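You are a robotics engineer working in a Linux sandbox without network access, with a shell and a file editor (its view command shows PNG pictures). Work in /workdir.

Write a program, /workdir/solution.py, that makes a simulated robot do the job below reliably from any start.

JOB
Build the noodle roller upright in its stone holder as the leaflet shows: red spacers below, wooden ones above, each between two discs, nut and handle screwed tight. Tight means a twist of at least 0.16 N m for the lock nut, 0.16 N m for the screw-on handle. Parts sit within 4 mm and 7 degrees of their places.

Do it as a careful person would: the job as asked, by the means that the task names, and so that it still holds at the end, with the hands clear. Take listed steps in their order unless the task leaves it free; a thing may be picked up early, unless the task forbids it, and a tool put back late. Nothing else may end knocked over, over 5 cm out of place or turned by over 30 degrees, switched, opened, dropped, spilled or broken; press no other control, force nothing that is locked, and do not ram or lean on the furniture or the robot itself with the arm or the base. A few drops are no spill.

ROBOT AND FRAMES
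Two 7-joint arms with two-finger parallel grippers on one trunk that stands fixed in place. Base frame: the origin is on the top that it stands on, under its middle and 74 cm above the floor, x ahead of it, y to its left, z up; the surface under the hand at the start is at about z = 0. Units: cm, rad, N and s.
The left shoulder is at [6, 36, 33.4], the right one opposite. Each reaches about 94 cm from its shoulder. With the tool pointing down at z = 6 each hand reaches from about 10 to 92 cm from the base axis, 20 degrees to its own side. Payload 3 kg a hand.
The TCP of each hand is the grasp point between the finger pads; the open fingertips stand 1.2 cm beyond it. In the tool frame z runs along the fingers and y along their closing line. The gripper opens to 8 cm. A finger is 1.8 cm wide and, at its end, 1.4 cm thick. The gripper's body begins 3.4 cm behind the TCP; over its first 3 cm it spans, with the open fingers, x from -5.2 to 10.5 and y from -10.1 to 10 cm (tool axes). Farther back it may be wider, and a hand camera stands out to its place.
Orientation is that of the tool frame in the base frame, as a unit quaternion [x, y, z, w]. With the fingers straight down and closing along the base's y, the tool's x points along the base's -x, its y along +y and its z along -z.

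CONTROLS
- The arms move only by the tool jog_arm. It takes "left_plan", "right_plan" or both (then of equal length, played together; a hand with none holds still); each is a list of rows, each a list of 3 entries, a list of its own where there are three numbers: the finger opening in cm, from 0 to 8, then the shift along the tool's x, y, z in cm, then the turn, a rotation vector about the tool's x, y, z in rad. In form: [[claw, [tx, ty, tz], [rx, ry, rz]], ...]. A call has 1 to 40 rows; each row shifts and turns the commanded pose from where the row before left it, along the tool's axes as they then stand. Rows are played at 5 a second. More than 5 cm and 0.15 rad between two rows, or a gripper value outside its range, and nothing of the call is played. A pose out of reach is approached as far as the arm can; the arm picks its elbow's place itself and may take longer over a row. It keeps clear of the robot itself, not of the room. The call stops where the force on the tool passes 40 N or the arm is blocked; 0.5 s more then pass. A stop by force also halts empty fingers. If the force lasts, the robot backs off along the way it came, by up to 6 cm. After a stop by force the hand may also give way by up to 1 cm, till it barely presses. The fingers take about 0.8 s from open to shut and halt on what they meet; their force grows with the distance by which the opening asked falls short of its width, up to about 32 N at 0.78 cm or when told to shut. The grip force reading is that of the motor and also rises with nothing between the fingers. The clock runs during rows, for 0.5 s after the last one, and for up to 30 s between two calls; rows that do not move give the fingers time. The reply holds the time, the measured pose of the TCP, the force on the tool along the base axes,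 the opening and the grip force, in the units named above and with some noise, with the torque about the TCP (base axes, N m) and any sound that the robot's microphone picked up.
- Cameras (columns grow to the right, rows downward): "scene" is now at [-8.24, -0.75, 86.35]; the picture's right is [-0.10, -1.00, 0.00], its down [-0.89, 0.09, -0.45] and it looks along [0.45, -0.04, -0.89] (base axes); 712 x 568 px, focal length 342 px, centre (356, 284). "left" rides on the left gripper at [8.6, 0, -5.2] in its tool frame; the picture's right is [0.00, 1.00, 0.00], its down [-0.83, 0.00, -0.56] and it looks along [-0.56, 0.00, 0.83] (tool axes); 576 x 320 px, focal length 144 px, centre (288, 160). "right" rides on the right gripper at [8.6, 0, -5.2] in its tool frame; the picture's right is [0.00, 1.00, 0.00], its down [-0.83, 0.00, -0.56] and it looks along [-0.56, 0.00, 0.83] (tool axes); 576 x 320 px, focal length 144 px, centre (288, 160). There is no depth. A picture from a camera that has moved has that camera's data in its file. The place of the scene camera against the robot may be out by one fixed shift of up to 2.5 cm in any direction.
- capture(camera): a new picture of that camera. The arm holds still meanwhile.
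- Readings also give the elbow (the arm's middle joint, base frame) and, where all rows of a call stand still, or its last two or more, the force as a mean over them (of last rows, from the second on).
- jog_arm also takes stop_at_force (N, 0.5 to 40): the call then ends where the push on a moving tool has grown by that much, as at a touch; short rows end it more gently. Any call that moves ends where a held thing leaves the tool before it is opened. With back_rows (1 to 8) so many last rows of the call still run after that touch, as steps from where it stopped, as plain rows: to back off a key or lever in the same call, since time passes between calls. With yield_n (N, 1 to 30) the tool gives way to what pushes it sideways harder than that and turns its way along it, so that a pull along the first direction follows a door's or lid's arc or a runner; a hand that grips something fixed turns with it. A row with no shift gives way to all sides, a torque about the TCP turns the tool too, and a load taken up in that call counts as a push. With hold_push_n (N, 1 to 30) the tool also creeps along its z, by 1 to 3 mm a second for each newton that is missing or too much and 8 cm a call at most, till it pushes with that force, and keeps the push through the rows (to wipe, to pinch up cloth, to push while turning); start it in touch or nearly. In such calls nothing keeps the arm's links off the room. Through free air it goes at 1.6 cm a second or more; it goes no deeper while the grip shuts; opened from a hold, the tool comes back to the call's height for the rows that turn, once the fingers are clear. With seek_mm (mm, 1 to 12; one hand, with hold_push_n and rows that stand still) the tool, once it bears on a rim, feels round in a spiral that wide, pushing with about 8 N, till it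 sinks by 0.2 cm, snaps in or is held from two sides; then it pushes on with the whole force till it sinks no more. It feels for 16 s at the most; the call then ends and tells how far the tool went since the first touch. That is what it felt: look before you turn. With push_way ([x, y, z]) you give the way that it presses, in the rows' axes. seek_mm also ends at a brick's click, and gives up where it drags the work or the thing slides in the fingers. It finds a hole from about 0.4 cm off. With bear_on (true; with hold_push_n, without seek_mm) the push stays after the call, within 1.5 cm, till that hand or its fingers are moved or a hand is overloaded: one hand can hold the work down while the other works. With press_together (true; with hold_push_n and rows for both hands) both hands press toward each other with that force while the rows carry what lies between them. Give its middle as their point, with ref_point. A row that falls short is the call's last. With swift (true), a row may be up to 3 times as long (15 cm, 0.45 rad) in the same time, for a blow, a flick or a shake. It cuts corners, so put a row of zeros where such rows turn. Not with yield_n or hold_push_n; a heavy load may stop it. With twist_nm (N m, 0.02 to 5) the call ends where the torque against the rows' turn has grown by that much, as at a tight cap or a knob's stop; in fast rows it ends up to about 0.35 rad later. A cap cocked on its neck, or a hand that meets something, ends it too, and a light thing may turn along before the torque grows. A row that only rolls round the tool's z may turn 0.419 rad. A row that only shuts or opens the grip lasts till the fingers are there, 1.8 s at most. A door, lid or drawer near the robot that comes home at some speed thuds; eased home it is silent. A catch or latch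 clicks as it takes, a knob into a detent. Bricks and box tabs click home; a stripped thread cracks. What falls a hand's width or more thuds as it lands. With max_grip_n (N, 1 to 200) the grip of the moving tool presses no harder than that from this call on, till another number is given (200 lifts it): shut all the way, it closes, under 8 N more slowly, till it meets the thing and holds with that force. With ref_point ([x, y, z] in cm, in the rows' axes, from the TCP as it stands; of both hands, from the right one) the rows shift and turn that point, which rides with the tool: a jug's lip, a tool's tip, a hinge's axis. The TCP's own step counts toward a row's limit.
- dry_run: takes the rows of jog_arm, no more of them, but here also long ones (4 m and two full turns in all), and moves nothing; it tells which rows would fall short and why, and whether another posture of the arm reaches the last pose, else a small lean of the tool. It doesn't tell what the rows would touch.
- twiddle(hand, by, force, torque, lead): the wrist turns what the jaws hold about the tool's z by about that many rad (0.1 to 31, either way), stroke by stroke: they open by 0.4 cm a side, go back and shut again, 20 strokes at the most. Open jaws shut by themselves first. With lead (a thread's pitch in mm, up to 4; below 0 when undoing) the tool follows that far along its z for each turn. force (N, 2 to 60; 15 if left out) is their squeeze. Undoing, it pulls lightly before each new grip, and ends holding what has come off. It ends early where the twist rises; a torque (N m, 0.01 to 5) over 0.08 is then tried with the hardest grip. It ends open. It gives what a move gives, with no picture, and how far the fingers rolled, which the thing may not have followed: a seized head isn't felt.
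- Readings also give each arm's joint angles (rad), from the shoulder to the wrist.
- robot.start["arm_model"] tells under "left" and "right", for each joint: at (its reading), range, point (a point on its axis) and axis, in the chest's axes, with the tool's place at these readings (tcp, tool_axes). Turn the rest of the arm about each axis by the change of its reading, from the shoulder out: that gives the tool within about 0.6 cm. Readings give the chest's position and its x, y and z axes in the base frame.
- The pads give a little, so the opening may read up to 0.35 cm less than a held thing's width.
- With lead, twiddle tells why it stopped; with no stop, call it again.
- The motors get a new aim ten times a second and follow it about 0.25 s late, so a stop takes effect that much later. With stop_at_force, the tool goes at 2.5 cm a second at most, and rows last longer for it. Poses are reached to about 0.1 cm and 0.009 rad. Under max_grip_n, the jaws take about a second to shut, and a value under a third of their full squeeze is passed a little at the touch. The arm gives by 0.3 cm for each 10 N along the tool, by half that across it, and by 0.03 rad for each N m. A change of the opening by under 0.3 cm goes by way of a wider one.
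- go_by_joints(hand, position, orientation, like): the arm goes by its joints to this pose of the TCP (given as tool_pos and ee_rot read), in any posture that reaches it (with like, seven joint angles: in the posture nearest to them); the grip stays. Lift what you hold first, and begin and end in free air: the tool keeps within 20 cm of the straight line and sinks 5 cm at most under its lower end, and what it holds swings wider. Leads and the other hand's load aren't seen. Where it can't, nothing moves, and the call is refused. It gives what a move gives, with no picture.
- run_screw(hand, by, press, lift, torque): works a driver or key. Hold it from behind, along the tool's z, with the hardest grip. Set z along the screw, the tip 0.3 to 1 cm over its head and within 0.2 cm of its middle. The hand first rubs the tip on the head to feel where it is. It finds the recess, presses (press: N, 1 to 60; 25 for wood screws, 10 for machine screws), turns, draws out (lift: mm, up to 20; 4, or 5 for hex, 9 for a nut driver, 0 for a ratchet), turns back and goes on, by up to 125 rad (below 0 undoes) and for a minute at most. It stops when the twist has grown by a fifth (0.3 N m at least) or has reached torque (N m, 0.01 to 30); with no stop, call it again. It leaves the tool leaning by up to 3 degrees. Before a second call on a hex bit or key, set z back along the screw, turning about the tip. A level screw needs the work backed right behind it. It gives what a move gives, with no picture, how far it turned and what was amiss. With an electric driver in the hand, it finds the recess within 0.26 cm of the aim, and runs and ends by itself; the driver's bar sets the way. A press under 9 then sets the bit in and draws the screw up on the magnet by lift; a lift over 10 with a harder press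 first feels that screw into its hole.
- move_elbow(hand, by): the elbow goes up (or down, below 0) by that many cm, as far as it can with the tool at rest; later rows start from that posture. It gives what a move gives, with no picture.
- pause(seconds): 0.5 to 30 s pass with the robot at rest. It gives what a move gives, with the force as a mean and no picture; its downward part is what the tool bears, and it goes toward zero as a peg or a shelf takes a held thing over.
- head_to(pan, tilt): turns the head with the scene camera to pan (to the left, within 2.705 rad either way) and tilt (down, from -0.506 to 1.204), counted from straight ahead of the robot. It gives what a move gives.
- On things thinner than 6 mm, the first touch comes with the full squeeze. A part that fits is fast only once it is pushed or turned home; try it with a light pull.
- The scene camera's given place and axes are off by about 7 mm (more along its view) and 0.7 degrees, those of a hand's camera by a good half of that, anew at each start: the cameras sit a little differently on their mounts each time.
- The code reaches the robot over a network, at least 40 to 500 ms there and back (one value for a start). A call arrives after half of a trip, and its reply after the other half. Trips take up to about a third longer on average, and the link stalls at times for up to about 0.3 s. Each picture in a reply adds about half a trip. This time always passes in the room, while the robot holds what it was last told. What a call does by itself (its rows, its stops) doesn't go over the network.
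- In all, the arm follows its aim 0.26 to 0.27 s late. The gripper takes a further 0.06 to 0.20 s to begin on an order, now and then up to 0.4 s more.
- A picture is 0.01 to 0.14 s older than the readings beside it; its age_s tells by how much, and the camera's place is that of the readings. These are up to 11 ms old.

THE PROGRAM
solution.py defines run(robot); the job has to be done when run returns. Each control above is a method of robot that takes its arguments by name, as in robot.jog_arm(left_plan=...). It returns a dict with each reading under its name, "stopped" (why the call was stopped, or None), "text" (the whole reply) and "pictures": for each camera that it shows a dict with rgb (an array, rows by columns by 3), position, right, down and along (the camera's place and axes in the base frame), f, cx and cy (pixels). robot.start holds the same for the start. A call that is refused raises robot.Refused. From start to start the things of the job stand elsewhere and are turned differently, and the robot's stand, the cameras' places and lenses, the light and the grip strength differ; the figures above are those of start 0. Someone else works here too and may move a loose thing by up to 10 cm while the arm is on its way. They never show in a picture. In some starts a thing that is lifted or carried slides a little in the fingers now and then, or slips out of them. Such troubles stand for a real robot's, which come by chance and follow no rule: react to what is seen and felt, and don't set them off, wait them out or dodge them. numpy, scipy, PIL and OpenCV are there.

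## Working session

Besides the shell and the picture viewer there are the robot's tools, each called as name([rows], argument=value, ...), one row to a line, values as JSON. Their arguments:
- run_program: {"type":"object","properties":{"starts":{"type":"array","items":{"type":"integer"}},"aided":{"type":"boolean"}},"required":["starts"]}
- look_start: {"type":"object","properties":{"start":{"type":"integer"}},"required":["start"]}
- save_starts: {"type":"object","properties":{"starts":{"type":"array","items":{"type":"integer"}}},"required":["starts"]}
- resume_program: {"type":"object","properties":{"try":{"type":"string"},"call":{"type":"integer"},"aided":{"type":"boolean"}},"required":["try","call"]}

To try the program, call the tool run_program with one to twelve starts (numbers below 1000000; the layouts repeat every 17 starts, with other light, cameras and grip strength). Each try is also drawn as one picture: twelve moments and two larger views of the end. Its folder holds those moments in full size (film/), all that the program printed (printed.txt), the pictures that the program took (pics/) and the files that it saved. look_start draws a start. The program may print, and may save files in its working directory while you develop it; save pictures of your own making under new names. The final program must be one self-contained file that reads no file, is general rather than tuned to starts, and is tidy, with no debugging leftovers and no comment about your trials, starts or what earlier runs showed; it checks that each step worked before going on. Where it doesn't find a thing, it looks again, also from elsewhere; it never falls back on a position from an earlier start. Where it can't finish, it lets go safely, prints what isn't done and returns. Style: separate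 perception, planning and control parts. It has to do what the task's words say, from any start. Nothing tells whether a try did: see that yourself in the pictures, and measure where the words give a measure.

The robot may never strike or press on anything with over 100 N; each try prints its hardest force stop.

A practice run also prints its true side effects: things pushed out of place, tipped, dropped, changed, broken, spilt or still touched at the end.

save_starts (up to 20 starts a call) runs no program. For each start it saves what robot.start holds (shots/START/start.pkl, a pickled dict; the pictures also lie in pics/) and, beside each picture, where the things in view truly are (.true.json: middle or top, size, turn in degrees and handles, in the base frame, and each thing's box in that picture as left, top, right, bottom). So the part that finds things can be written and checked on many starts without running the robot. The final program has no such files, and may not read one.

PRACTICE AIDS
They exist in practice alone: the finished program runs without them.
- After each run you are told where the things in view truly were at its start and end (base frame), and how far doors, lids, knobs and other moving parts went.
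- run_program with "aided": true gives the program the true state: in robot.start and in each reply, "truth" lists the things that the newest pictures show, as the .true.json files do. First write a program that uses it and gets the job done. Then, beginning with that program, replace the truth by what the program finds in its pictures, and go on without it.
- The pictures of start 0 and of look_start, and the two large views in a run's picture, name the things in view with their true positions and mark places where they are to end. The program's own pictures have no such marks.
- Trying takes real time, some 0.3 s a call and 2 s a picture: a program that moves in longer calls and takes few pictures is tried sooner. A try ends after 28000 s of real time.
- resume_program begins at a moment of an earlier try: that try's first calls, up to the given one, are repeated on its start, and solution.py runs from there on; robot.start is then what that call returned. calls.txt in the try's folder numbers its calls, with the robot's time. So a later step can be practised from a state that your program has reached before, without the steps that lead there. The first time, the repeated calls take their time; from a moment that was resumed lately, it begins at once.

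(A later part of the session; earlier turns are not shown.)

View /workdir/tmp/a.png

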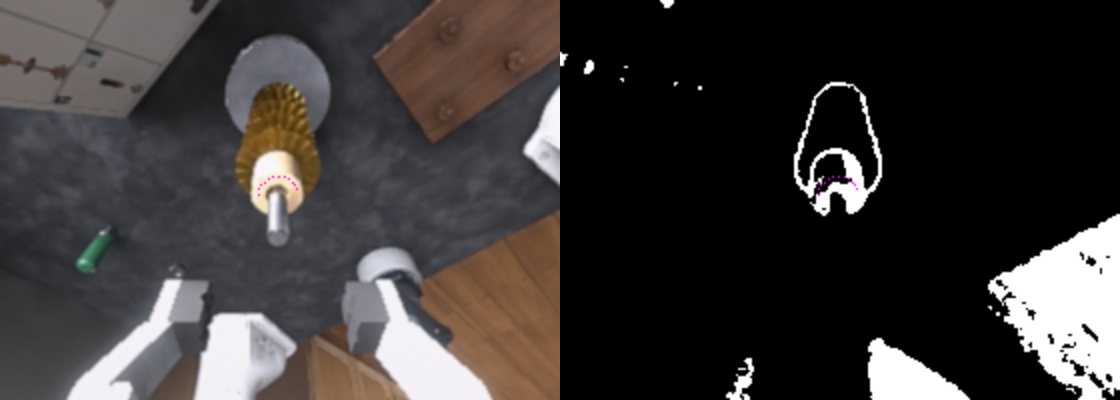

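```bash
cd /workdir; wc -l src/*.py; cat src/a_head.py; cat src/b_see.py
```

```text
   219 src/a_head.py
   589 src/b_see.py
   533 src/c_plan.py
   175 src/d_act.py
   494 src/e_job.py
    90 src/kin0.py
    91 src/x_exp.py
    65 src/x_more.py
   126 src/z_dev.py
  2382 total
"""Builds the noodle roller in its stone holder.

The order is the leaflet's: spindle, three times a disc and a red spacer, three times a disc
and a wooden spacer, the last disc, the lock nut, the handle.  Lengths are in cm, angles in rad.
The file has five parts: geometry, perception, planning, control and the job itself.
"""
from collections import Counter
from dataclasses import dataclass, field, replace

import cv2
import numpy as np
from scipy import ndimage
from scipy.optimize import least_squares
from scipy.spatial.transform import Rotation

# ======================================================================================
# Geometry and the parts' measures
# ======================================================================================

EX, EY, UP = np.eye(3)
SIDES = ("left", "right")


def unit(v):
    v = np.asarray(v, float)
    return v / np.linalg.norm(v, axis=-1, keepdims=True)


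def turn(vector):
    """Rotation matrix of a rotation vector."""
    return Rotation.from_rotvec(vector).as_matrix()


def turn_vector(matrix):
    return Rotation.from_matrix(matrix).as_rotvec()


def heading(angle):
    return np.array([np.cos(angle), np.sin(angle), 0.0])


def pointing_down(yaw, lean=0.0, roll=0.0):
    """Tool axes with the camera looking toward `yaw`; `lean` swings the fingertips that way."""
    return turn(UP * yaw) @ turn(EX * roll) @ turn(-EY * lean) @ np.diag([-1.0, 1.0, -1.0])


def pointing_sideways(bearing, dip):
    """Tool axes with the camera on top and the fingers toward `bearing`, `dip` below level."""
    forward = heading(bearing) * np.cos(dip) - UP * np.sin(dip)
    top = heading(bearing) * np.sin(dip) + UP * np.cos(dip)
    return np.array([top, np.cross(forward, top), forward]).T


def turn_onto(start, end):
    """The smallest rotation that takes one direction to another."""
    normal = np.cross(start, end)
    return turn(normal * np.arctan2(np.linalg.norm(normal), start @ end) / max(np.linalg.norm(normal), 1e-9))


def square_to(axis):
    """Two unit vectors square to `axis` and to each other."""
    first = unit(np.cross(EY if abs(axis[1]) < 0.9 else EX, axis))
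    return first, np.cross(axis, first)


@dataclass
class Pose:
    p: np.ndarray
    R: np.ndarray

    def to_base(self, point):
        return np.asarray(point) @ self.R.T + self.p

    def to_tool(self, point):
        return (np.asarray(point) - self.p) @ self.R

    def moved(self, shift):
        return Pose(self.p + shift, self.R)

    def turned(self, vector, about):
        rotation = turn(vector)
        return Pose(about + rotation @ (self.p - about), rotation @ self.R)

    def inverse(self):
        return Pose(-self.p @ self.R, self.R.T)

    def apart(self, other):
        """How far two poses differ, a turn counting as its arc at 5 cm."""
        return np.linalg.norm(self.p - other.p) + 5 * np.linalg.norm(turn_vector(self.R.T @ other.R))


@dataclass(frozen=True)
class Kind:
    """A round part: `rings` (height from its middle, radius) span the piece of it that has
    the `colour`; `face` lists the radii of the edges on an end face."""
    name: str
    colour: str
    radius: float
    length: float
    rings: tuple
    face: tuple = ()


def drum(name, colour, radius, length, face=()):
    return Kind(name, colour, radius, length, ((-length / 2, radius), (length / 2, radius)), face)


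DISC = Kind("disc", "gold", 2.6, 0.6, ((0.0, 2.6),))
RED = drum("red spacer", "red", 1.4, 1.25, (0.62, 1.4))
WOOD = drum("wooden spacer", "wood", 1.4, 2.5, (0.62, 1.4))
NUT = drum("lock nut", "steel", 1.42, 1.1, (0.52, 1.38))
HANDLE = Kind("handle", "green", 1.3, 8.0, ((-2.6, 1.25), (3.5, 1.3), (4.0, 1.0)))
HOLDER = drum("holder", "stone", 5.6, 5.0, (1.55, 5.6))
GRIP = Kind("spindle's grip", "green", 1.3, 6.8, ((-3.4, 1.0), (-2.9, 1.3), (3.4, 1.25)))
THREAD = Kind("spindle's thread", "steel", 0.5, 3.0, ((-1.6, 0.5), (1.3, 0.5), (1.5, 0.38)), (0.38,))
SPINDLE = drum("spindle", "steel", 0.5, 26.4)
PEG = drum("peg", "wood", 1.0, 2.4)
FERRULE_AT = -3.3                                     # the middle of the handle's steel end
GRIP_AT, THREAD_AT = -9.75, 11.7                      # from the spindle's middle toward its tip
SPINDLE_SLOPE = -0.045                                # lying on its grip and its tip
LEAFLET_WIDTH, LEAFLET_DEPTH, LEAFLET_HEIGHT = 42.0, 19.3, 26.5
LEAFLET_LEAN = 13.8                                   # its top edge is this far behind its foot
PEG_HEIGHT = 2.2                                      # of a disc's middle on its peg
BOARD_HEIGHT, BOARD_MARGIN = 1.0, 3.3                 # the board reaches this far round each peg
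STACK = [DISC, RED] * 3 + [DISC, WOOD] * 3 + [DISC]   # from the bottom up
BORE_FLOOR, COLLAR_TOP = 1.0, 9.0                     # heights with the spindle in its holder
TIP_HEIGHT = BORE_FLOOR + SPINDLE.length
SEATS = {NUT: 25.3, HANDLE: 29.9}                     # of their middles when screwed home
TRAVEL = 0.9                                          # from where the thread takes to the seat
PITCH = 0.15


@dataclass(eq=False)
class Thing:
    """A part with the place of its middle and its axis."""
    kind: Kind
    centre: np.ndarray
    axis: np.ndarray = field(default_factory=UP.copy)

    def ring(self, height, radius, count=48):
        first, second = square_to(self.axis)
        angles = np.linspace(0, 2 * np.pi, count, endpoint=False)[:, None]
        return self.centre + height * self.axis + radius * (np.cos(angles) * first + np.sin(angles) * second)

    def at(self, centre):
        return Thing(self.kind, np.asarray(centre, float), self.axis)

    def piece(self, kind, offset):
        return Thing(kind, self.centre + offset * self.axis, self.axis)

    def carried(self, pose):
        return Thing(self.kind, pose.to_base(self.centre), pose.R @ self.axis)

    @property
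    def foot(self):
        return self.centre - self.kind.length / 2 * self.axis

    @property
    def upright(self):
        return abs(self.axis[2]) > 0.7

    @property
    def level(self):
        return self.axis[2] > 0.998

    def rods(self):
        """Rounded rods (end, end, radius) that stand in for the thing."""
        if self.kind is SPINDLE:
            return self.piece(GRIP, GRIP_AT).rods() + [(self.foot, 2 * self.centre - self.foot, SPINDLE.radius)]
        half = max(self.kind.length / 2 - 0.6 * self.kind.radius, 0.01) * self.axis
        return [(self.centre - half, self.centre + half, self.kind.radius)]


def rod_distance(points, rods):
    """Distance from points to the nearest of some rods."""
    gap = np.full(points.shape[:-1], np.inf)
    for start, end, radius in rods:
        line, offset = np.subtract(end, start), points - start
        along = np.clip(offset @ line / (line @ line), 0, 1)
        gap = np.minimum(gap, np.linalg.norm(offset - along[..., None] * line, axis=-1) - radius)
    return gap


def drum_distance(points, centre, radius, top):
    """Distance from points to an upright drum on the table."""
    out, over = np.hypot(points[..., 0] - centre[0], points[..., 1] - centre[1]) - radius, points[..., 2] - top
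    return np.hypot(out.clip(0), over.clip(0)) + np.maximum(out, over).clip(None, 0)


def post_distance(points):
    """Distance to the post that carries the head: to its bracket, its foot or its pole."""
    bracket = np.linalg.norm((np.abs(points - (-3, 0, 6)) - (9.1, 2.8, 6)).clip(0), axis=-1)
    pole = rod_distance(points, [((-1, 0, 10), (-16, 0, 90), 3.2)])
    return np.min([bracket, drum_distance(points, (0, 0), 5.5, 3.0), pole], 0)


def trunk_distance(points, berth=0.0):
    """Distance to the post or to an arm's foot, which gets a `berth`."""
    feet = [drum_distance(points, (3.0, y), 10.0, 16.0) - berth for y in (-36.0, 36.0)]
    return np.min(feet + [post_distance(points) - 0.5], 0)


def leaflet_wedge(foot, yaw):
    """The leaflet on its stand as planes (normals, offsets), from the middle of its foot."""
    back, along = heading(yaw), heading(yaw + np.pi / 2)
    slopes = [unit(LEAFLET_LEAN * UP - LEAFLET_HEIGHT * back),
              unit((LEAFLET_DEPTH - LEAFLET_LEAN - 1) * UP + LEAFLET_HEIGHT * back)]
    normals = np.array(slopes + [along, -along, UP])
    corners = foot + np.array([0 * UP, LEAFLET_DEPTH * back, LEAFLET_WIDTH / 2 * along,
                               -LEAFLET_WIDTH / 2 * along, LEAFLET_HEIGHT * UP])
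    return normals, (normals * corners).sum(1)


def column(centre, radius, top):
    """An upright column as planes (normals, offsets)."""
    normals = np.array([heading(angle) for angle in np.arange(12) * np.pi / 6] + [UP])
    return normals, np.r_[normals[:12] @ centre + radius, top]


# ======================================================================================
# Perception
# ======================================================================================

# The mix of red, green and blue in which each colour stands out; for greys, plain brightness.
TONES = {"red": (1, -0.5, -0.5), "green": (-0.8, 1, -0.2), "gold": (0.4, 0.6, -1), "wood": (0.7, 0.3, -0.8),
         "steel": (0.3, 0.4, 0.3), "stone": (0.3, 0.4, 0.3)}
GREYS = ("steel", "stone")
ASKEW = 0.19                # a disc that seems to tilt less than this lies level
TABLE = np.mgrid[10:48:1.5, -45:40:1.5, 0:1].reshape(3, -1).T


def sample(image, pixels):
    """Values of an image between its pixels."""
    return ndimage.map_coordinates(image, np.moveaxis(pixels[..., ::-1], -1, 0), order=1, mode="nearest")


class Picture:
    """One picture of a camera. `mount` is the camera's shift and turn against its stated
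    place; it is shared by all pictures of that camera, so a better value improves them all."""
    COARSE = 4

    def __init__(self, shot, mount, balls):
        self.stated = Pose(np.array(shot["position"], float),
                           Rotation.from_matrix(np.array([shot["right"], shot["down"], shot["along"]]).T).as_matrix())
        self.mount, self.focal, self.middle = mount, shot["f"], np.array([shot["cx"], shot["cy"]]) - 0.5
        self.size = np.array(shot["rgb"].shape[1::-1])
        self.robot_depth = self._depth_of(*balls)
        self.rgb = self._balanced(shot["rgb"].astype(np.float32))
        self.maps = {}

    def camera(self, mount=None):
        mount = self.mount if mount is None else mount
        return Pose(self.stated.to_base(mount[:3]), self.stated.R @ turn(mount[3:]))

    def project(self, points, mount=None):
        local = self.camera(mount).to_tool(points)
        return self.middle + self.focal * local[..., :2] / local[..., 2:].clip(0.5)

    def rays(self, pixels):
        flat = (pixels - self.middle) / self.focal
        return unit(np.concatenate([flat, np.ones_like(flat[..., :1])], -1)) @ self.camera().R.T

    def inside(self, pixels, border=2):
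        return ((pixels >= border) & (pixels < self.size - 1 - border)).all(-1)

    def sees(self, points, wedges=()):
        """Whether points are in the picture and hidden neither by the robot nor by the leaflet."""
        camera, pixels = self.camera(), self.project(points)
        lines = points - camera.p
        cells = (np.clip(pixels, 0, self.size - 1) / self.COARSE).astype(int)
        clear = np.linalg.norm(lines, axis=-1) < self.robot_depth[cells[..., 1], cells[..., 0]]
        for normals, offsets in wedges:
            slope = lines @ normals.T
            share = (offsets - normals @ camera.p) / np.where(slope == 0, 1e-9, slope)
            clear &= np.where(slope < 0, share, 0).max(-1) > np.where(slope >= 0, share, 1).min(-1).clip(None, 1)
        return clear & self.inside(pixels) & (lines @ camera.R[:, 2] > 1.5)

    def _depth_of(self, centres, radii):
        grid = np.stack(np.meshgrid(*(np.arange(0, n, self.COARSE) + self.COARSE / 2 for n in self.size)), -1)
        offsets = centres - self.camera().p
        outside = np.linalg.norm(offsets, axis=1) > radii + 1
        along = self.rays(grid) @ offsets[outside].T
        hit = (along > 0) & ((offsets[outside] ** 2).sum(1) - along ** 2 < radii[outside] ** 2)
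        return np.where(hit, along, np.inf).min(-1)

    def _balanced(self, rgb):
        """The picture with the table turned neutral grey."""
        pixels = self.project(TABLE[self.sees(TABLE)]).round().astype(int)
        table = rgb[pixels[:, 1], pixels[:, 0]] if len(pixels) > 60 else rgb[::4, ::4].reshape(-1, 3)
        logs = np.log(table + 4)
        return rgb / np.exp(np.median(logs - logs[:, 1:2], 0))

    def tone(self, colour):
        if ("tone", colour) not in self.maps:
            self.maps["tone", colour] = ndimage.gaussian_filter(self.rgb @ np.float32(TONES[colour]), 0.7)
        return self.maps["tone", colour]

    def edges(self):
        """Edge directions as doubled angles, with a length from 0 (flat) to 1 (sharp)."""
        if "edges" not in self.maps:
            down, right = np.gradient(self.tone("steel"))
            slope = right + 1j * down
            self.maps["edges"] = ndimage.gaussian_filter(slope ** 2 / (np.abs(slope) ** 2 + 12), 0.7)
        return self.maps["edges"]

    def glints(self):
        """How fast the brightness changes, from 0 to 1; 0 on coloured parts."""
        if "glints" not in self.maps:
            slope = np.hypot(*np.gradient(np.log(ndimage.gaussian_filter(self.rgb.min(-1), 0.7) + 10)))
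            coloured = ndimage.maximum_filter(self.mask("red") + self.mask("green") + self.mask("gold"), 3) > 0
            self.maps["glints"] = (slope / 0.12).clip(0, 1) * ~coloured
        return self.maps["glints"]

    def mask(self, colour):
        """1 where the picture has this colour, else 0."""
        if ("mask", colour) not in self.maps:
            logs = np.log(ndimage.gaussian_filter(self.rgb, (0.6, 0.6, 0)) + 4)
            a, b = logs[..., 0] - logs[..., 1], logs[..., 1] - logs[..., 2]
            masks = {"red": a - 1.5 * b.clip(0) > 0.3, "green": (a < -0.2) & (b > 0),
                     "gold": (b > 0.42) & (b > 2.1 * a) & (a > -0.05),
                     "wood": (a > 0.04) & (a < 0.4) & (b > 0.12) & (b < 0.6) & (b > 1.1 * a) & (b < 3 * a),
                     "paper": (a + 2 * b > 0.1) & (a + 2 * b < 0.42)}
            masks["gold"] |= ndimage.binary_dilation(masks["gold"], iterations=3) & (logs[..., 1] > 5.25)    # glints
            self.maps.update({("mask", name): mask.astype(np.float32) for name, mask in masks.items()})
        return self.maps["mask", colour]


def trace(corners, spacing):
    """Evenly spaced points on a closed convex curve and their outward normals."""
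    hull = cv2.convexHull(corners.astype(np.float32))[:, 0].astype(float)
    steps = np.roll(hull, -1, 0) - hull
    lengths = np.linalg.norm(steps, axis=1).clip(1e-6)
    ends = np.cumsum(lengths)
    count = int(np.clip(ends[-1] / spacing, 12, 110))
< truncated lines 346-539 >
...(1)


def edge_score(*curves):
    """Scores how well edges run along some curves, each given as points from the centre."""
    return lambda picture, centres: np.mean([edges_along(picture, centres[:, None] + curve) for curve in curves], 0)


def face_rings(kind):
    """The bore's and the rim's edge on the top of an upright thing, as closed curves from its centre."""
    rings = [Thing(kind, np.zeros(3)).ring(kind.length / 2, radius, count)
             for radius, count in zip(kind.face, (12, 24))]
    return [np.vstack([ring, ring[:1]]) for ring in rings]


def holder_score(picture, centres):
    """Scores the edges of the holder's bore, of its rim and of the near half of its foot."""
    bore, rim = (edges_along(picture, centres[:, None] + ring) for ring in face_rings(HOLDER))
    near = np.angle((picture.stated.p - centres) @ (1, 1j, 0))[:, None] + np.linspace(-1.35, 1.35, 13)
    foot = HOLDER.radius * (np.cos(near)[..., None] * EX + np.sin(near)[..., None] * EY) - HOLDER.length / 2 * UP
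    return (bore + 2 * rim + edges_along(picture, centres[:, None] + foot)) / 4


def glint_score(picture, centres):
    """Scores glints on the nut's top and calm round it, for the nut may mirror the very grey of the table."""
    nut = Thing(NUT, np.zeros(3))
    top, around = np.vstack([nut.ring(0.55, 0.55, 6), nut.ring(0.55, 1.2, 12)]), nut.ring(0.0, 2.6, 12)
    on, off = (sample(picture.glints(), picture.project(centres[:, None] + points)).mean(1) for points in (top, around))
    return on - off


def best_apart(scores, centres, floor, apart, count):
    """Numbers of the best-scoring centres that lie apart from each other."""
    chosen, scores = [], scores.copy()
    while len(chosen) < count and len(scores) and scores.max() > floor:
        chosen.append(int(np.argmax(scores)))
        scores[np.linalg.norm((centres - centres[chosen[-1]])[:, :2], axis=1) < apart] = -1
    return chosen


def rest_poses(kind):
    """The heights and axes at which a loose part can rest."""
    if kind is DISC:
        return [(PEG_HEIGHT, UP), (kind.length / 2, UP)]
    lying = [(kind.radius, heading(angle)) for angle in np.arange(24 if kind is HANDLE else 12) * np.pi / 12]
    return lying if kind is GRIP else [(kind.length / 2, UP)] + lying


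def clear_of(grid, taken):
    rods = [rod for thing in taken for rod in thing.rods()]
    return grid[(rod_distance(grid, rods) > 0.6) & (trunk_distance(grid) > 1.5)]


def find_coloured(kind, pictures, wedges, count, taken=(), like=None):
    """Up to `count` parts of one kind, the clearest first, away from the things already taken.
    With `like`, only those that lie near that thing and rest as it does."""
    def coloured(picture, points):
        return sample(ndimage.maximum_filter(picture.mask(kind.colour), 3), picture.project(points))

    places, scores, things = {}, [], []
    for number, (height, axis) in enumerate([(like.centre[2], like.axis)] if like else rest_poses(kind)):
        if height not in places:
            grid = table_grid(height, 0.35, like and like.centre, 3.0)
            places[height] = clear_of(grid[vote(pictures, grid, kind.radius, wedges, coloured) > 0.45], taken)
        votes = vote(pictures, places[height], kind.radius, wedges, colour_score(kind, axis), end_score(kind, axis))
        votes -= 0.05 * (number > 0 and kind is not GRIP)
        for k in best_apart(votes, places[height], 0.4, 2.0, count + 3):
            scores.append(votes[k])
            things.append(Thing(kind, places[height][k], axis))
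    centres = np.array([thing.centre for thing in things])
    apart = max(1.8 * kind.radius, 0.7 * kind.length)
    return [things[k] for k in best_apart(np.array(scores), centres, 0.4, apart, count)]


def find_askew(disc, pictures, wedges):
    """A disc with its true height and tilt, for after a fall it may lean on a peg or on the board's edge."""
    pictures = [picture for picture in pictures if picture.sees(disc.ring(0.0, DISC.radius, 8), wedges).all()
                and np.linalg.norm(disc.centre - picture.stated.p) < 56]
    if len(pictures) < 3:
        return disc
    circle, random = Thing(DISC, np.zeros(3)).ring(0.0, 1.0, 20), np.random.default_rng(0)
    masks = [ndimage.gaussian_filter(picture.mask("gold"), 1.2) for picture in pictures]
    mean, spread = np.r_[disc.centre, 0, 0], np.array([0.6, 0.6, 0.8, 0.3, 0.3])
    for _ in range(9):
        trials = random.normal(mean, spread, (200, 5))
        spokes = np.einsum("nij,kj->nki", turn(trials[:, 3:] @ (EX, EY)), circle)
        inner, outer = (trials[:, None, :3] + radius * spokes for radius in (2.3, 3.0))
        scores = sum(sample(mask, picture.project(inner)) - sample(mask, picture.project(outer))
                     for mask, picture in zip(masks, pictures)).mean(1)
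        best = trials[np.argsort(-scores)[:25]]
        mean, spread = best.mean(0), 1.15 * best.std(0)
    if np.linalg.norm(mean[3:]) > ASKEW:
        return Thing(DISC, mean[:3], turn(mean[3:] @ (EX, EY)) @ UP)
    heights = [height for height, _ in rest_poses(DISC) if abs(height - mean[2]) < 0.45]
    return Thing(DISC, np.r_[mean[:2], (heights or mean[2:])[0]])


def find_holder(pictures, wedges, like=None):
    """The holder, with `like` near that place and most readily right there; None if nothing looks like it."""
    grid = clear_of(table_grid(HOLDER.length / 2, 0.5, like and like.centre, 12.0), [])
    votes = vote(pictures, grid, HOLDER.radius, wedges, holder_score)
    if like:
        votes += 0.1 * (np.linalg.norm(grid - like.centre, axis=1) < 1)
    return Thing(HOLDER, grid[np.argmax(votes)]) if votes.max() > 0.27 else None


def find_nut(pictures, wedges, taken, like=None):
    """The nut, away from the things already taken; None if nothing looks like it."""
    grid = clear_of(table_grid(NUT.length / 2, 0.3, like and like.centre, 3.0), taken)
    votes = vote(pictures, grid, NUT.radius, wedges, edge_score(*face_rings(NUT)), glint_score)
    return Thing(NUT, grid[np.argmax(votes)]) if len(grid) and votes.max() > 0.52 else None


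def find_spindle(pictures, wedges, like=None):
    """The lying spindle: a green grip with a straight shaft leading from it."""
    best, found = 0.3, None
    for grip in find_coloured(GRIP, pictures, wedges, 2, like=like and like.piece(GRIP, GRIP_AT)):
        grip = locate(grip, pictures, level(0.4), wedges) or grip
        bearing = np.arctan2(grip.axis[1], grip.axis[0])
        for angle in bearing + np.add.outer([0, np.pi], np.radians(np.arange(-16, 16.1, 0.6))).ravel():
            axis = unit(heading(angle) + SPINDLE_SLOPE * UP)
            spindle = Thing(SPINDLE, grip.centre - GRIP_AT * axis, axis)
            sides = [np.linspace(-7, 12, 20)[:, None] * axis + side * heading(angle + np.pi / 2)
                     for side in (-0.45, 0.45)]
            score = vote(pictures, spindle.centre[None], GRIP.radius, wedges, edge_score(*sides))[0]
            if score > best:
                best, found = score, spindle
    grip = found and locate(found.piece(GRIP, GRIP_AT), pictures, [0.8 * found.axis * (1, 1, 0)], wedges)
    return grip.piece(SPINDLE, -GRIP_AT) if grip else found


def leaflet_score(pictures, feet, yaw, band):
    """Scores how well the paper's warm white ends along the leaflet's foot and the lower part of its sides."""
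    back, along = heading(yaw), heading(yaw + np.pi / 2)
    rise = unit(LEAFLET_LEAN * back + LEAFLET_HEIGHT * UP)
    edges = [(np.linspace(-0.47, 0.47, 16)[:, None] * LEAFLET_WIDTH * along, rise, -back)]
    edges += [(np.arange(2, 14, 1.5)[:, None] * rise + LEAFLET_WIDTH / 2 * side, -side, side) for side in (along, -along)]
    total, count = 0.0, 10.0
    for picture in pictures:
        for line, *ways in edges:
            on, off = (sample(picture.mask("paper"), picture.project(feet[:, None] + line + band * way)) for way in ways)
            seen = picture.sees(feet[:, None] + line)
            total, count = total + ((on - off) * seen).sum(1), count + seen.sum(1)
    return total / count


def fit_leaflet(pictures, foot, yaw, band, spans):
    """The best foot and yaw within `spans` (along x, along y, of the turn) of the given ones, and their score."""
    xs, ys, turns = (np.arange(-span, span + 1e-6, step * band) for span, step in zip(spans, (0.7, 0.7, 0.03)))
    feet, yaws = foot + np.stack(np.meshgrid(xs, ys, 0.0), -1).reshape(-1, 3), yaw + turns
    scores = np.array([leaflet_score(pictures, feet, angle, band) for angle in yaws])
    good_yaws, good_feet = np.nonzero(scores > scores.max() - 0.02)
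    return feet[good_feet].mean(0), yaws[good_yaws].mean(), scores.max()


def find_leaflet(overview, pictures):
    """The leaflet as a wedge, roughly from the overview and then from the hands' pictures; None if it does not show."""
    foot, yaw, score = fit_leaflet([overview], np.array([51.0, -8.0, 0.0]), 0.0, 1.3, (15, 32, 0.4))
    for band, spans in ((1.0, (4.9, 4.9, 0.06)), (0.5, (0.7, 0.7, 0.015))):
        foot, yaw, _ = fit_leaflet([overview, *pictures], foot, yaw, band, spans)
    return leaflet_wedge(foot, yaw) if score > 0.45 else None


def refine(thing, pictures, wedges):
    """A roughly known loose part at its exact place; a lying one is first turned till its outline fits best."""
    def fit(trial):
        return sum(sighting.support for picture in pictures if (sighting := sight(picture, trial, 0.6, wedges)))

    if not thing.upright:
        swings = np.linspace(-0.28, 0.28, 15)
        trials = [Thing(thing.kind, thing.centre, turn(swing * UP) @ thing.axis) for swing in swings]
        thing = trials[np.argmax(ndimage.gaussian_filter([fit(trial) for trial in trials], 1.0))]
    return locate(thing, pictures, level(0.12 * thing.kind.radius + 0.15), wedges)


def find_near(thing, pictures, wedges, others):
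    """A loose thing again, close to where it was; None if it is gone."""
    if thing.kind is SPINDLE:
        found = find_spindle(pictures, wedges, thing)
        along = found and (found.centre - thing.centre) @ found.axis
        return found and found.at(found.centre - along * (abs(along) < 2) * found.axis)
    if thing.kind is NUT:
        rough = find_nut(pictures, wedges, others, thing)
    else:
        rough = next(iter(find_coloured(thing.kind, pictures, wedges, 1, others, thing)), None)
    return rough and refine(rough, pictures, wedges)


def find_tip(layout, pictures, doubt):
    """The standing spindle's tip near where it was, by its thread or by the nut on it; None if it does not show."""
    kind, height = (NUT, SEATS[NUT]) if NUT in layout.mounted else (THREAD, TIP_HEIGHT - THREAD.length / 2)
    mark = locate(Thing(kind, np.r_[layout.tip[:2], height]), pictures, level(doubt), support=0.3)
    return mark and np.r_[mark.centre[:2], TIP_HEIGHT]


def find_held(held, pose, picture):
    """A held part again, in tool axes; None if it does not show."""
    across = np.cross(pose.R[:, 1], pose.R @ held.axis)
    found = locate(held.carried(pose), [picture], [0.4 * across, 0.05 * pose.R[:, 1]])
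    return found and found.carried(pose.inverse())


def share_coloured(picture, colours, points):
    """The share of the points that show one of the colours."""
    return np.max([sample(picture.mask(colour), picture.project(points)) for colour in colours], 0).mean()


@dataclass
class Layout:
    """Where things stand. `tip` is known once the spindle stands; `mounted` is what it carries.
    The `pegs` of the discs' board are where the discs were first seen."""
    leaflet: tuple = None
    holder: Thing = None
    loose: list = field(default_factory=list)
    tip: np.ndarray = None
    mounted: list = field(default_factory=list)
    pegs: list = field(default_factory=list)

    def wanted(self):
        """How many parts of each kind should lie about."""
        return Counter(STACK + [NUT, HANDLE] + [SPINDLE] * (self.tip is None)) - Counter(self.mounted)

    def missing(self):
        return self.wanted() - Counter(thing.kind for thing in self.loose)

    def stack_top(self):
        return COLLAR_TOP + sum(kind.length for kind in self.mounted)

    def wedges(self):
        """What may hide a loose part."""
        wedges = [self.leaflet, column(self.holder.centre, HOLDER.radius, HOLDER.length)]
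        if self.tip is not None:
            wedges += [column(self.tip, DISC.radius + 0.4, self.stack_top() + WOOD.length)]
        return wedges

    def parts(self, kind):
        return [thing for thing in self.loose if thing.kind is kind]

    def others(self, thing):
        return [other for other in self.loose if other is not thing]

    def survey(self, overview, pictures):
        """Finds everything afresh in the hands' pictures; tells whether the leaflet and the holder show."""
        self.leaflet = find_leaflet(overview, pictures) or self.leaflet
        holder = self.leaflet and find_holder(pictures, [self.leaflet], self.holder)
        if holder is None:
            return False
        holder = locate(holder, pictures, level(0.5), [self.leaflet]) or holder
        if self.tip is not None and np.linalg.norm(holder.centre - self.holder.centre) > 0.6:
            self.tip = self.tip + holder.centre - self.holder.centre
        self.holder, wanted = holder, self.wanted()
        wedges = self.wedges()
        found = [find_spindle(pictures, wedges)] if wanted[SPINDLE] else []
        for kind in (DISC, RED, WOOD, HANDLE):
            found += find_coloured(kind, pictures, wedges, wanted[kind], [holder, *filter(None, found)])
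        if wanted[NUT]:
            found.append(find_nut(pictures, wedges, [holder, *self.pegs, *filter(None, found)]))
        found = [find_askew(thing, pictures, wedges) if thing.kind is DISC and self.pegs else thing
                 for thing in filter(None, found)]
        self.loose = [thing if thing.kind is SPINDLE else refine(thing, pictures, wedges) or thing for thing in found]
        return True

    def disturbed(self, picture):
        """Whether the picture shows bare table where a coloured part should lie."""
        for thing in self.loose:
            body = thing.piece(GRIP, GRIP_AT) if thing.kind is SPINDLE else thing
            points = body.ring(0.2 * body.kind.length, 0.7 * body.kind.radius, 12)
            size = picture.focal * body.kind.radius / np.linalg.norm(body.centre - picture.stated.p)
            if body.kind.colour not in GREYS and size > 4 and picture.sees(points, self.wedges()).all():
                if share_coloured(picture, ("red", "green", "gold", "wood"), points) < 0.1:
                    return True
        return False

    def shows_on_top(self, picture, kind):
        """Whether a part of this kind lies on top of the stack."""
        top = Thing(kind, np.r_[self.tip[:2], self.stack_top() + kind.length])
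        points = top.ring(0.0, 1.9 if not self.mounted else 1.05, 24)
        near = (points - top.centre) @ (picture.stated.p - top.centre) > 0
        return share_coloured(picture, [kind.colour], points[near]) > 0.4
```

```bash
cd /workdir; sed -n 118,325p src/b_see.py
```

```text
    along = steps[side] / lengths[side, None]
    return hull[side] + along * (marks - ends[side] + lengths[side])[:, None], along[:, ::-1] * (1, -1)


def outline(picture, thing):
    """Pixels and normals of a thing's edges, and which of them belong to its silhouette."""
    kind = thing.kind
    curves = [trace(picture.project(np.vstack([thing.ring(*ring) for ring in kind.rings])), 1.2)]
    height = (picture.camera().p - thing.centre) @ thing.axis
    if abs(height) > kind.length / 2 + 1:
        faces = [trace(picture.project(thing.ring(np.sign(height) * kind.length / 2, r)), 1.2) for r in kind.face]
        hull = curves[0][0].astype(np.float32)
        for pixels, normals in faces:
            depth = np.array([cv2.pointPolygonTest(hull, tuple(pixel), True) for pixel in pixels])
            curves.append((pixels[depth > 1.2], normals[depth > 1.2]))
    pixels, normals = (np.vstack(part) for part in zip(*curves))
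    return pixels, normals, np.arange(len(pixels)) < len(curves[0][0])


@dataclass
class Sighting:
    """Where the middle of a thing lies in a picture; `weight` turns a pixel error into standard errors."""
    picture: Picture
    pixel: np.ndarray
    weight: np.ndarray
    support: float

    def error(self, centre, mount=None):
        return self.weight @ (self.picture.project(centre, mount) - self.pixel)


def edge_strength(picture, colour, pixels, normals, rim):
    """How sharp an edge crosses each normal, from 0 to 1; a coloured rim has to fall off outward."""
    def slope(image):
        return sample(image, pixels - 0.7 * normals) - sample(image, pixels + 0.7 * normals)

    strength = np.abs(slope(picture.tone("steel")))
    if colour not in GREYS:
        strength = np.where(rim, slope(picture.tone(colour)).clip(0), 0.5 * strength)
    return strength * picture.inside(pixels)


def sight(picture, thing, reach, wedges=()):
    """Finds a thing's outline within `reach` cm of where it is expected; None if it is not there."""
    if not picture.sees(thing.centre, wedges):
        return None
    pixels, normals, rim = outline(picture, thing)
    scale = picture.focal / picture.camera().to_tool(thing.centre)[2]
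    wave = 0.2 * scale if thing.kind is DISC else 0.0
    span = max(reach * scale, 1.5)
    steps = np.linspace(-span, span, min(2 * int(span) + 3, 45))
    shifts = np.stack(np.meshgrid(steps, steps), -1).reshape(-1, 2)
    strength = edge_strength(picture, thing.kind.colour, pixels + shifts[:, None], normals, rim)
    scores = (strength / (strength + 10)).mean(1).reshape(len(steps), -1)
    scores = ndimage.gaussian_filter(scores, 0.5 * wave / (steps[1] - steps[0]), mode="nearest").ravel()
    shift = shifts[np.argmax(scores * (1 - 0.15 * (shifts ** 2).sum(1) / span ** 2))]
    middle = picture.project(thing.centre)
    stretch = (normals[:, :, None] * (pixels - middle)[:, None]).reshape(-1, 4)
    design = np.column_stack([normals, rim, stretch])
    prior = np.r_[0.3, 0.3, 2.0, np.full(4, 60.0 if thing.kind is DISC else 1000.0)]
    fit = np.r_[shift, np.zeros(5)]
    for width in (2.5, 1.8, 1.5):
        offsets = np.linspace(-1, 1, 25) * (width + 1.5 * wave)
        start = pixels + fit[:2] + (design[:, 2:] @ fit[2:])[:, None] * normals
        strength = edge_strength(picture, thing.kind.colour, start + offsets[:, None, None] * normals, normals, rim)
        peak = strength.max(0).clip(1e-3)
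        crest = (strength - 0.7 * peak).clip(0) * (np.abs(offsets[:, None] - offsets[strength.argmax(0)]) < 1.2)
        found = offsets @ crest / crest.sum(0).clip(1e-6)
        trust = peak ** 2 / (peak ** 2 + 25) * (strength[[0, -1]].max(0) < 0.95 * peak)
        step = np.zeros(7)
        for _ in range(4):
            weights = trust / (1 + ((found - design @ step) / (0.6 + wave)) ** 2)
            normal = design.T @ (weights[:, None] * design) + np.diag(prior)
            step = np.linalg.solve(normal, design.T @ (weights * found) - prior * np.r_[0, 0, fit[2:]])
        fit += step
    information = np.linalg.inv(np.linalg.inv(normal)[:2, :2] * (0.8 + wave) ** 2 + 0.15 ** 2 * np.eye(2))
    return Sighting(picture, middle + fit[:2], np.linalg.cholesky(information).T, weights.mean())


def locate(thing, pictures, ways, wedges=(), support=0.35):
    """Moves a thing to where the pictures show it; None if they do not.
    Each row of `ways` is a direction in which it may be off, as long as its likely error."""
    ways, found = np.array(ways, float), thing
    for reach in (2 * np.linalg.norm(ways, axis=1).max(), 0.25):
        sightings = [sight(picture, found, reach, wedges) for picture in pictures]
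        sightings = [sighting for sighting in sightings if sighting and sighting.support > support]
        if not sightings:
            return None

        def errors(x):
            return np.concatenate([sighting.error(thing.centre + x @ ways) for sighting in sightings] + [x])

        found = thing.at(thing.centre + least_squares(errors, np.zeros(len(ways)), loss="soft_l1", f_scale=2).x @ ways)
    return found


def level(doubt):
    """The ways in which a thing at a known height may be off."""
    return doubt * np.array([EX, EY])


def calibrate(things, pictures, wedges=()):
    """Improves the cameras' mounts and the things' places until all pictures agree.
    The things stand at known heights, and the pictures look at them from several sides."""
    mounts = list({id(picture.mount): picture.mount for picture in pictures}.values())
    spread = np.tile([0.25, 0.25, 0.5, 0.006, 0.006, 0.006], len(mounts))
    for reach in (1.0, 0.4):
        seen = [(k, [id(m) for m in mounts].index(id(picture.mount)), sight(picture, thing, reach, wedges))
                for picture in pictures for k, thing in enumerate(things)
                if picture.focal * thing.kind.radius / np.linalg.norm(thing.centre - picture.stated.p) > 4
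                and picture.sees(thing.ring(thing.kind.length / 2, thing.kind.radius, 8), wedges).all()]
        seen = [entry for entry in seen if entry[2] and entry[2].support > 0.6]
        before = np.array([thing.centre for thing in things])

        def errors(x):
            trial, shifts = x[:len(spread)].reshape(-1, 6), x[len(spread):].reshape(-1, 2)
            centres = before + np.column_stack([shifts, np.zeros(len(shifts))])
            return np.concatenate([sighting.error(centres[k], trial[m]) for k, m, sighting in seen]
                                  + [x[:len(spread)] / spread, 0.3 * shifts.ravel()])

        x = least_squares(errors, np.r_[np.ravel(mounts), np.zeros(2 * len(things))], loss="soft_l1",
                          f_scale=1.5, x_scale=np.r_[spread, np.full(2 * len(things), 0.3)], max_nfev=15).x
        for mount, better in zip(mounts, x[:len(spread)].reshape(-1, 6)):
            mount[:] = better
        for thing, shift in zip(things, x[len(spread):].reshape(-1, 2)):
            thing.centre = thing.centre + (*shift, 0)


def table_grid(height, step, around=None, radius=0.0):
    """Points at one height over the whole table, or within `radius` of a point."""
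    if around is None:
        return np.mgrid[4:67:step, -66:48:step, height:height + 0.5].reshape(3, -1).T
    offsets = np.mgrid[-radius:radius + 1e-6:step, -radius:radius + 1e-6:step, 0:1].reshape(3, -1).T
    return offsets + (*around[:2], height)


def vote(pictures, centres, radius, wedges, *scores):
    """The mean over the pictures that show each centre, near ones first, of the summed score(picture, centres)."""
    total, weights = np.zeros(len(centres)), np.full(len(centres), 0.03 * len(pictures))
    for picture in pictures:
        seen = picture.sees(centres, wedges)
        size = picture.focal * radius / np.linalg.norm(centres[seen] - picture.stated.p, axis=1)
        weight = ((size - 1.5) / 5).clip(0, 1)
        total[seen] += weight * sum(score(picture, centres[seen]) for score in scores)
        weights[seen] += weight
    return total / weights


def colour_score(kind, axis):
    """Scores how well a patch of the kind's colour fills its silhouette and no more."""
    low, high = kind.rings[0][0], kind.rings[-1][0]
    angles = np.arange(12)[:, None, None] * np.pi / 6 + 0.1

    def score(picture, centres):
        rays = centres - picture.stated.p
        first = unit(np.cross(rays, axis + 1e-3 * EX))
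        ways = np.cos(angles) * first + np.sin(angles) * unit(np.cross(rays, first))
        along = (ways @ axis)[..., None]
        middle = centres + (low + high) / 2 * axis
        rim = kind.radius * unit(ways - along * axis) + (high - low) / 2 * np.tanh(4 * along) * axis
        margin = 0.35 + 1.5 * np.linalg.norm(rays, axis=1, keepdims=True) / picture.focal
        mask = picture.mask(kind.colour)
        inner = sample(mask, picture.project(middle + np.array([0.8, 0.55])[:, None, None, None] * rim))
        return inner.mean((0, 1)) - 0.8 * sample(mask, picture.project(middle + rim + margin * ways)).mean(0)

    return score


def end_score(kind, axis):
    """Scores what tells how a part is turned: the dark bore in a spacer's end, the edges of a handle's ferrule."""
    def ferrule(picture, centres):
        points = np.vstack([Thing(kind, np.zeros(3), axis).ring(FERRULE_AT + along, 0.8, 6) for along in (-0.5, 0)])
        return 0.3 * sample(np.abs(picture.edges()), picture.project(centres[:, None] + points)).mean(1)

    def bore(picture, centres):
        facing = unit(picture.stated.p - centres) @ axis
        ends = centres + np.sign(facing)[:, None] * kind.length / 2 * axis
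        brightness, ring = picture.tone("steel"), Thing(kind, np.zeros(3), axis).ring(0.0, 0.95, 8)
        around = np.percentile(sample(brightness, picture.project(ends[:, None] + ring)), 20, axis=1)
        return (1 - sample(brightness, picture.project(ends)) / (around + 1)).clip(0, 0.3) * (np.abs(facing) > 0.3)

    if kind is HANDLE and axis[2] < 0.7:
        return ferrule
    return bore if kind.face else lambda picture, centres: 0.0


def edges_along(picture, lines):
    """How well edges run along each line of points."""
    pixels = picture.project(lines)
    steps = np.diff(pixels, axis=1) @ (1, 1j)
    edges = sample(picture.edges(), (pixels[:, 1:] + pixels[:, :-1]) / 2)
    return -(edges * np.exp(-2j * np.angle(steps))).real.mean(1)


def edge_score(*curves):
    """Scores how well edges run along some curves, each given as points from the centre."""
    return lambda picture, centres: np.mean([edges_along(picture, centres[:, None] + curve) for curve in curves], 0)


def face_rings(kind):
    """The bore's and the rim's edge on the top of an upright thing, as closed curves from its centre."""
    rings = [Thing(kind, np.zeros(3)).ring(kind.length / 2, radius, count)
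             for radius, count in zip(kind.face, (12, 24))]
    return [np.vstack([ring, ring[:1]]) for ring in rings]


def holder_score(picture, centres):
    """Scores the edges of the holder's bore, of its rim and of the near half of its foot."""
```

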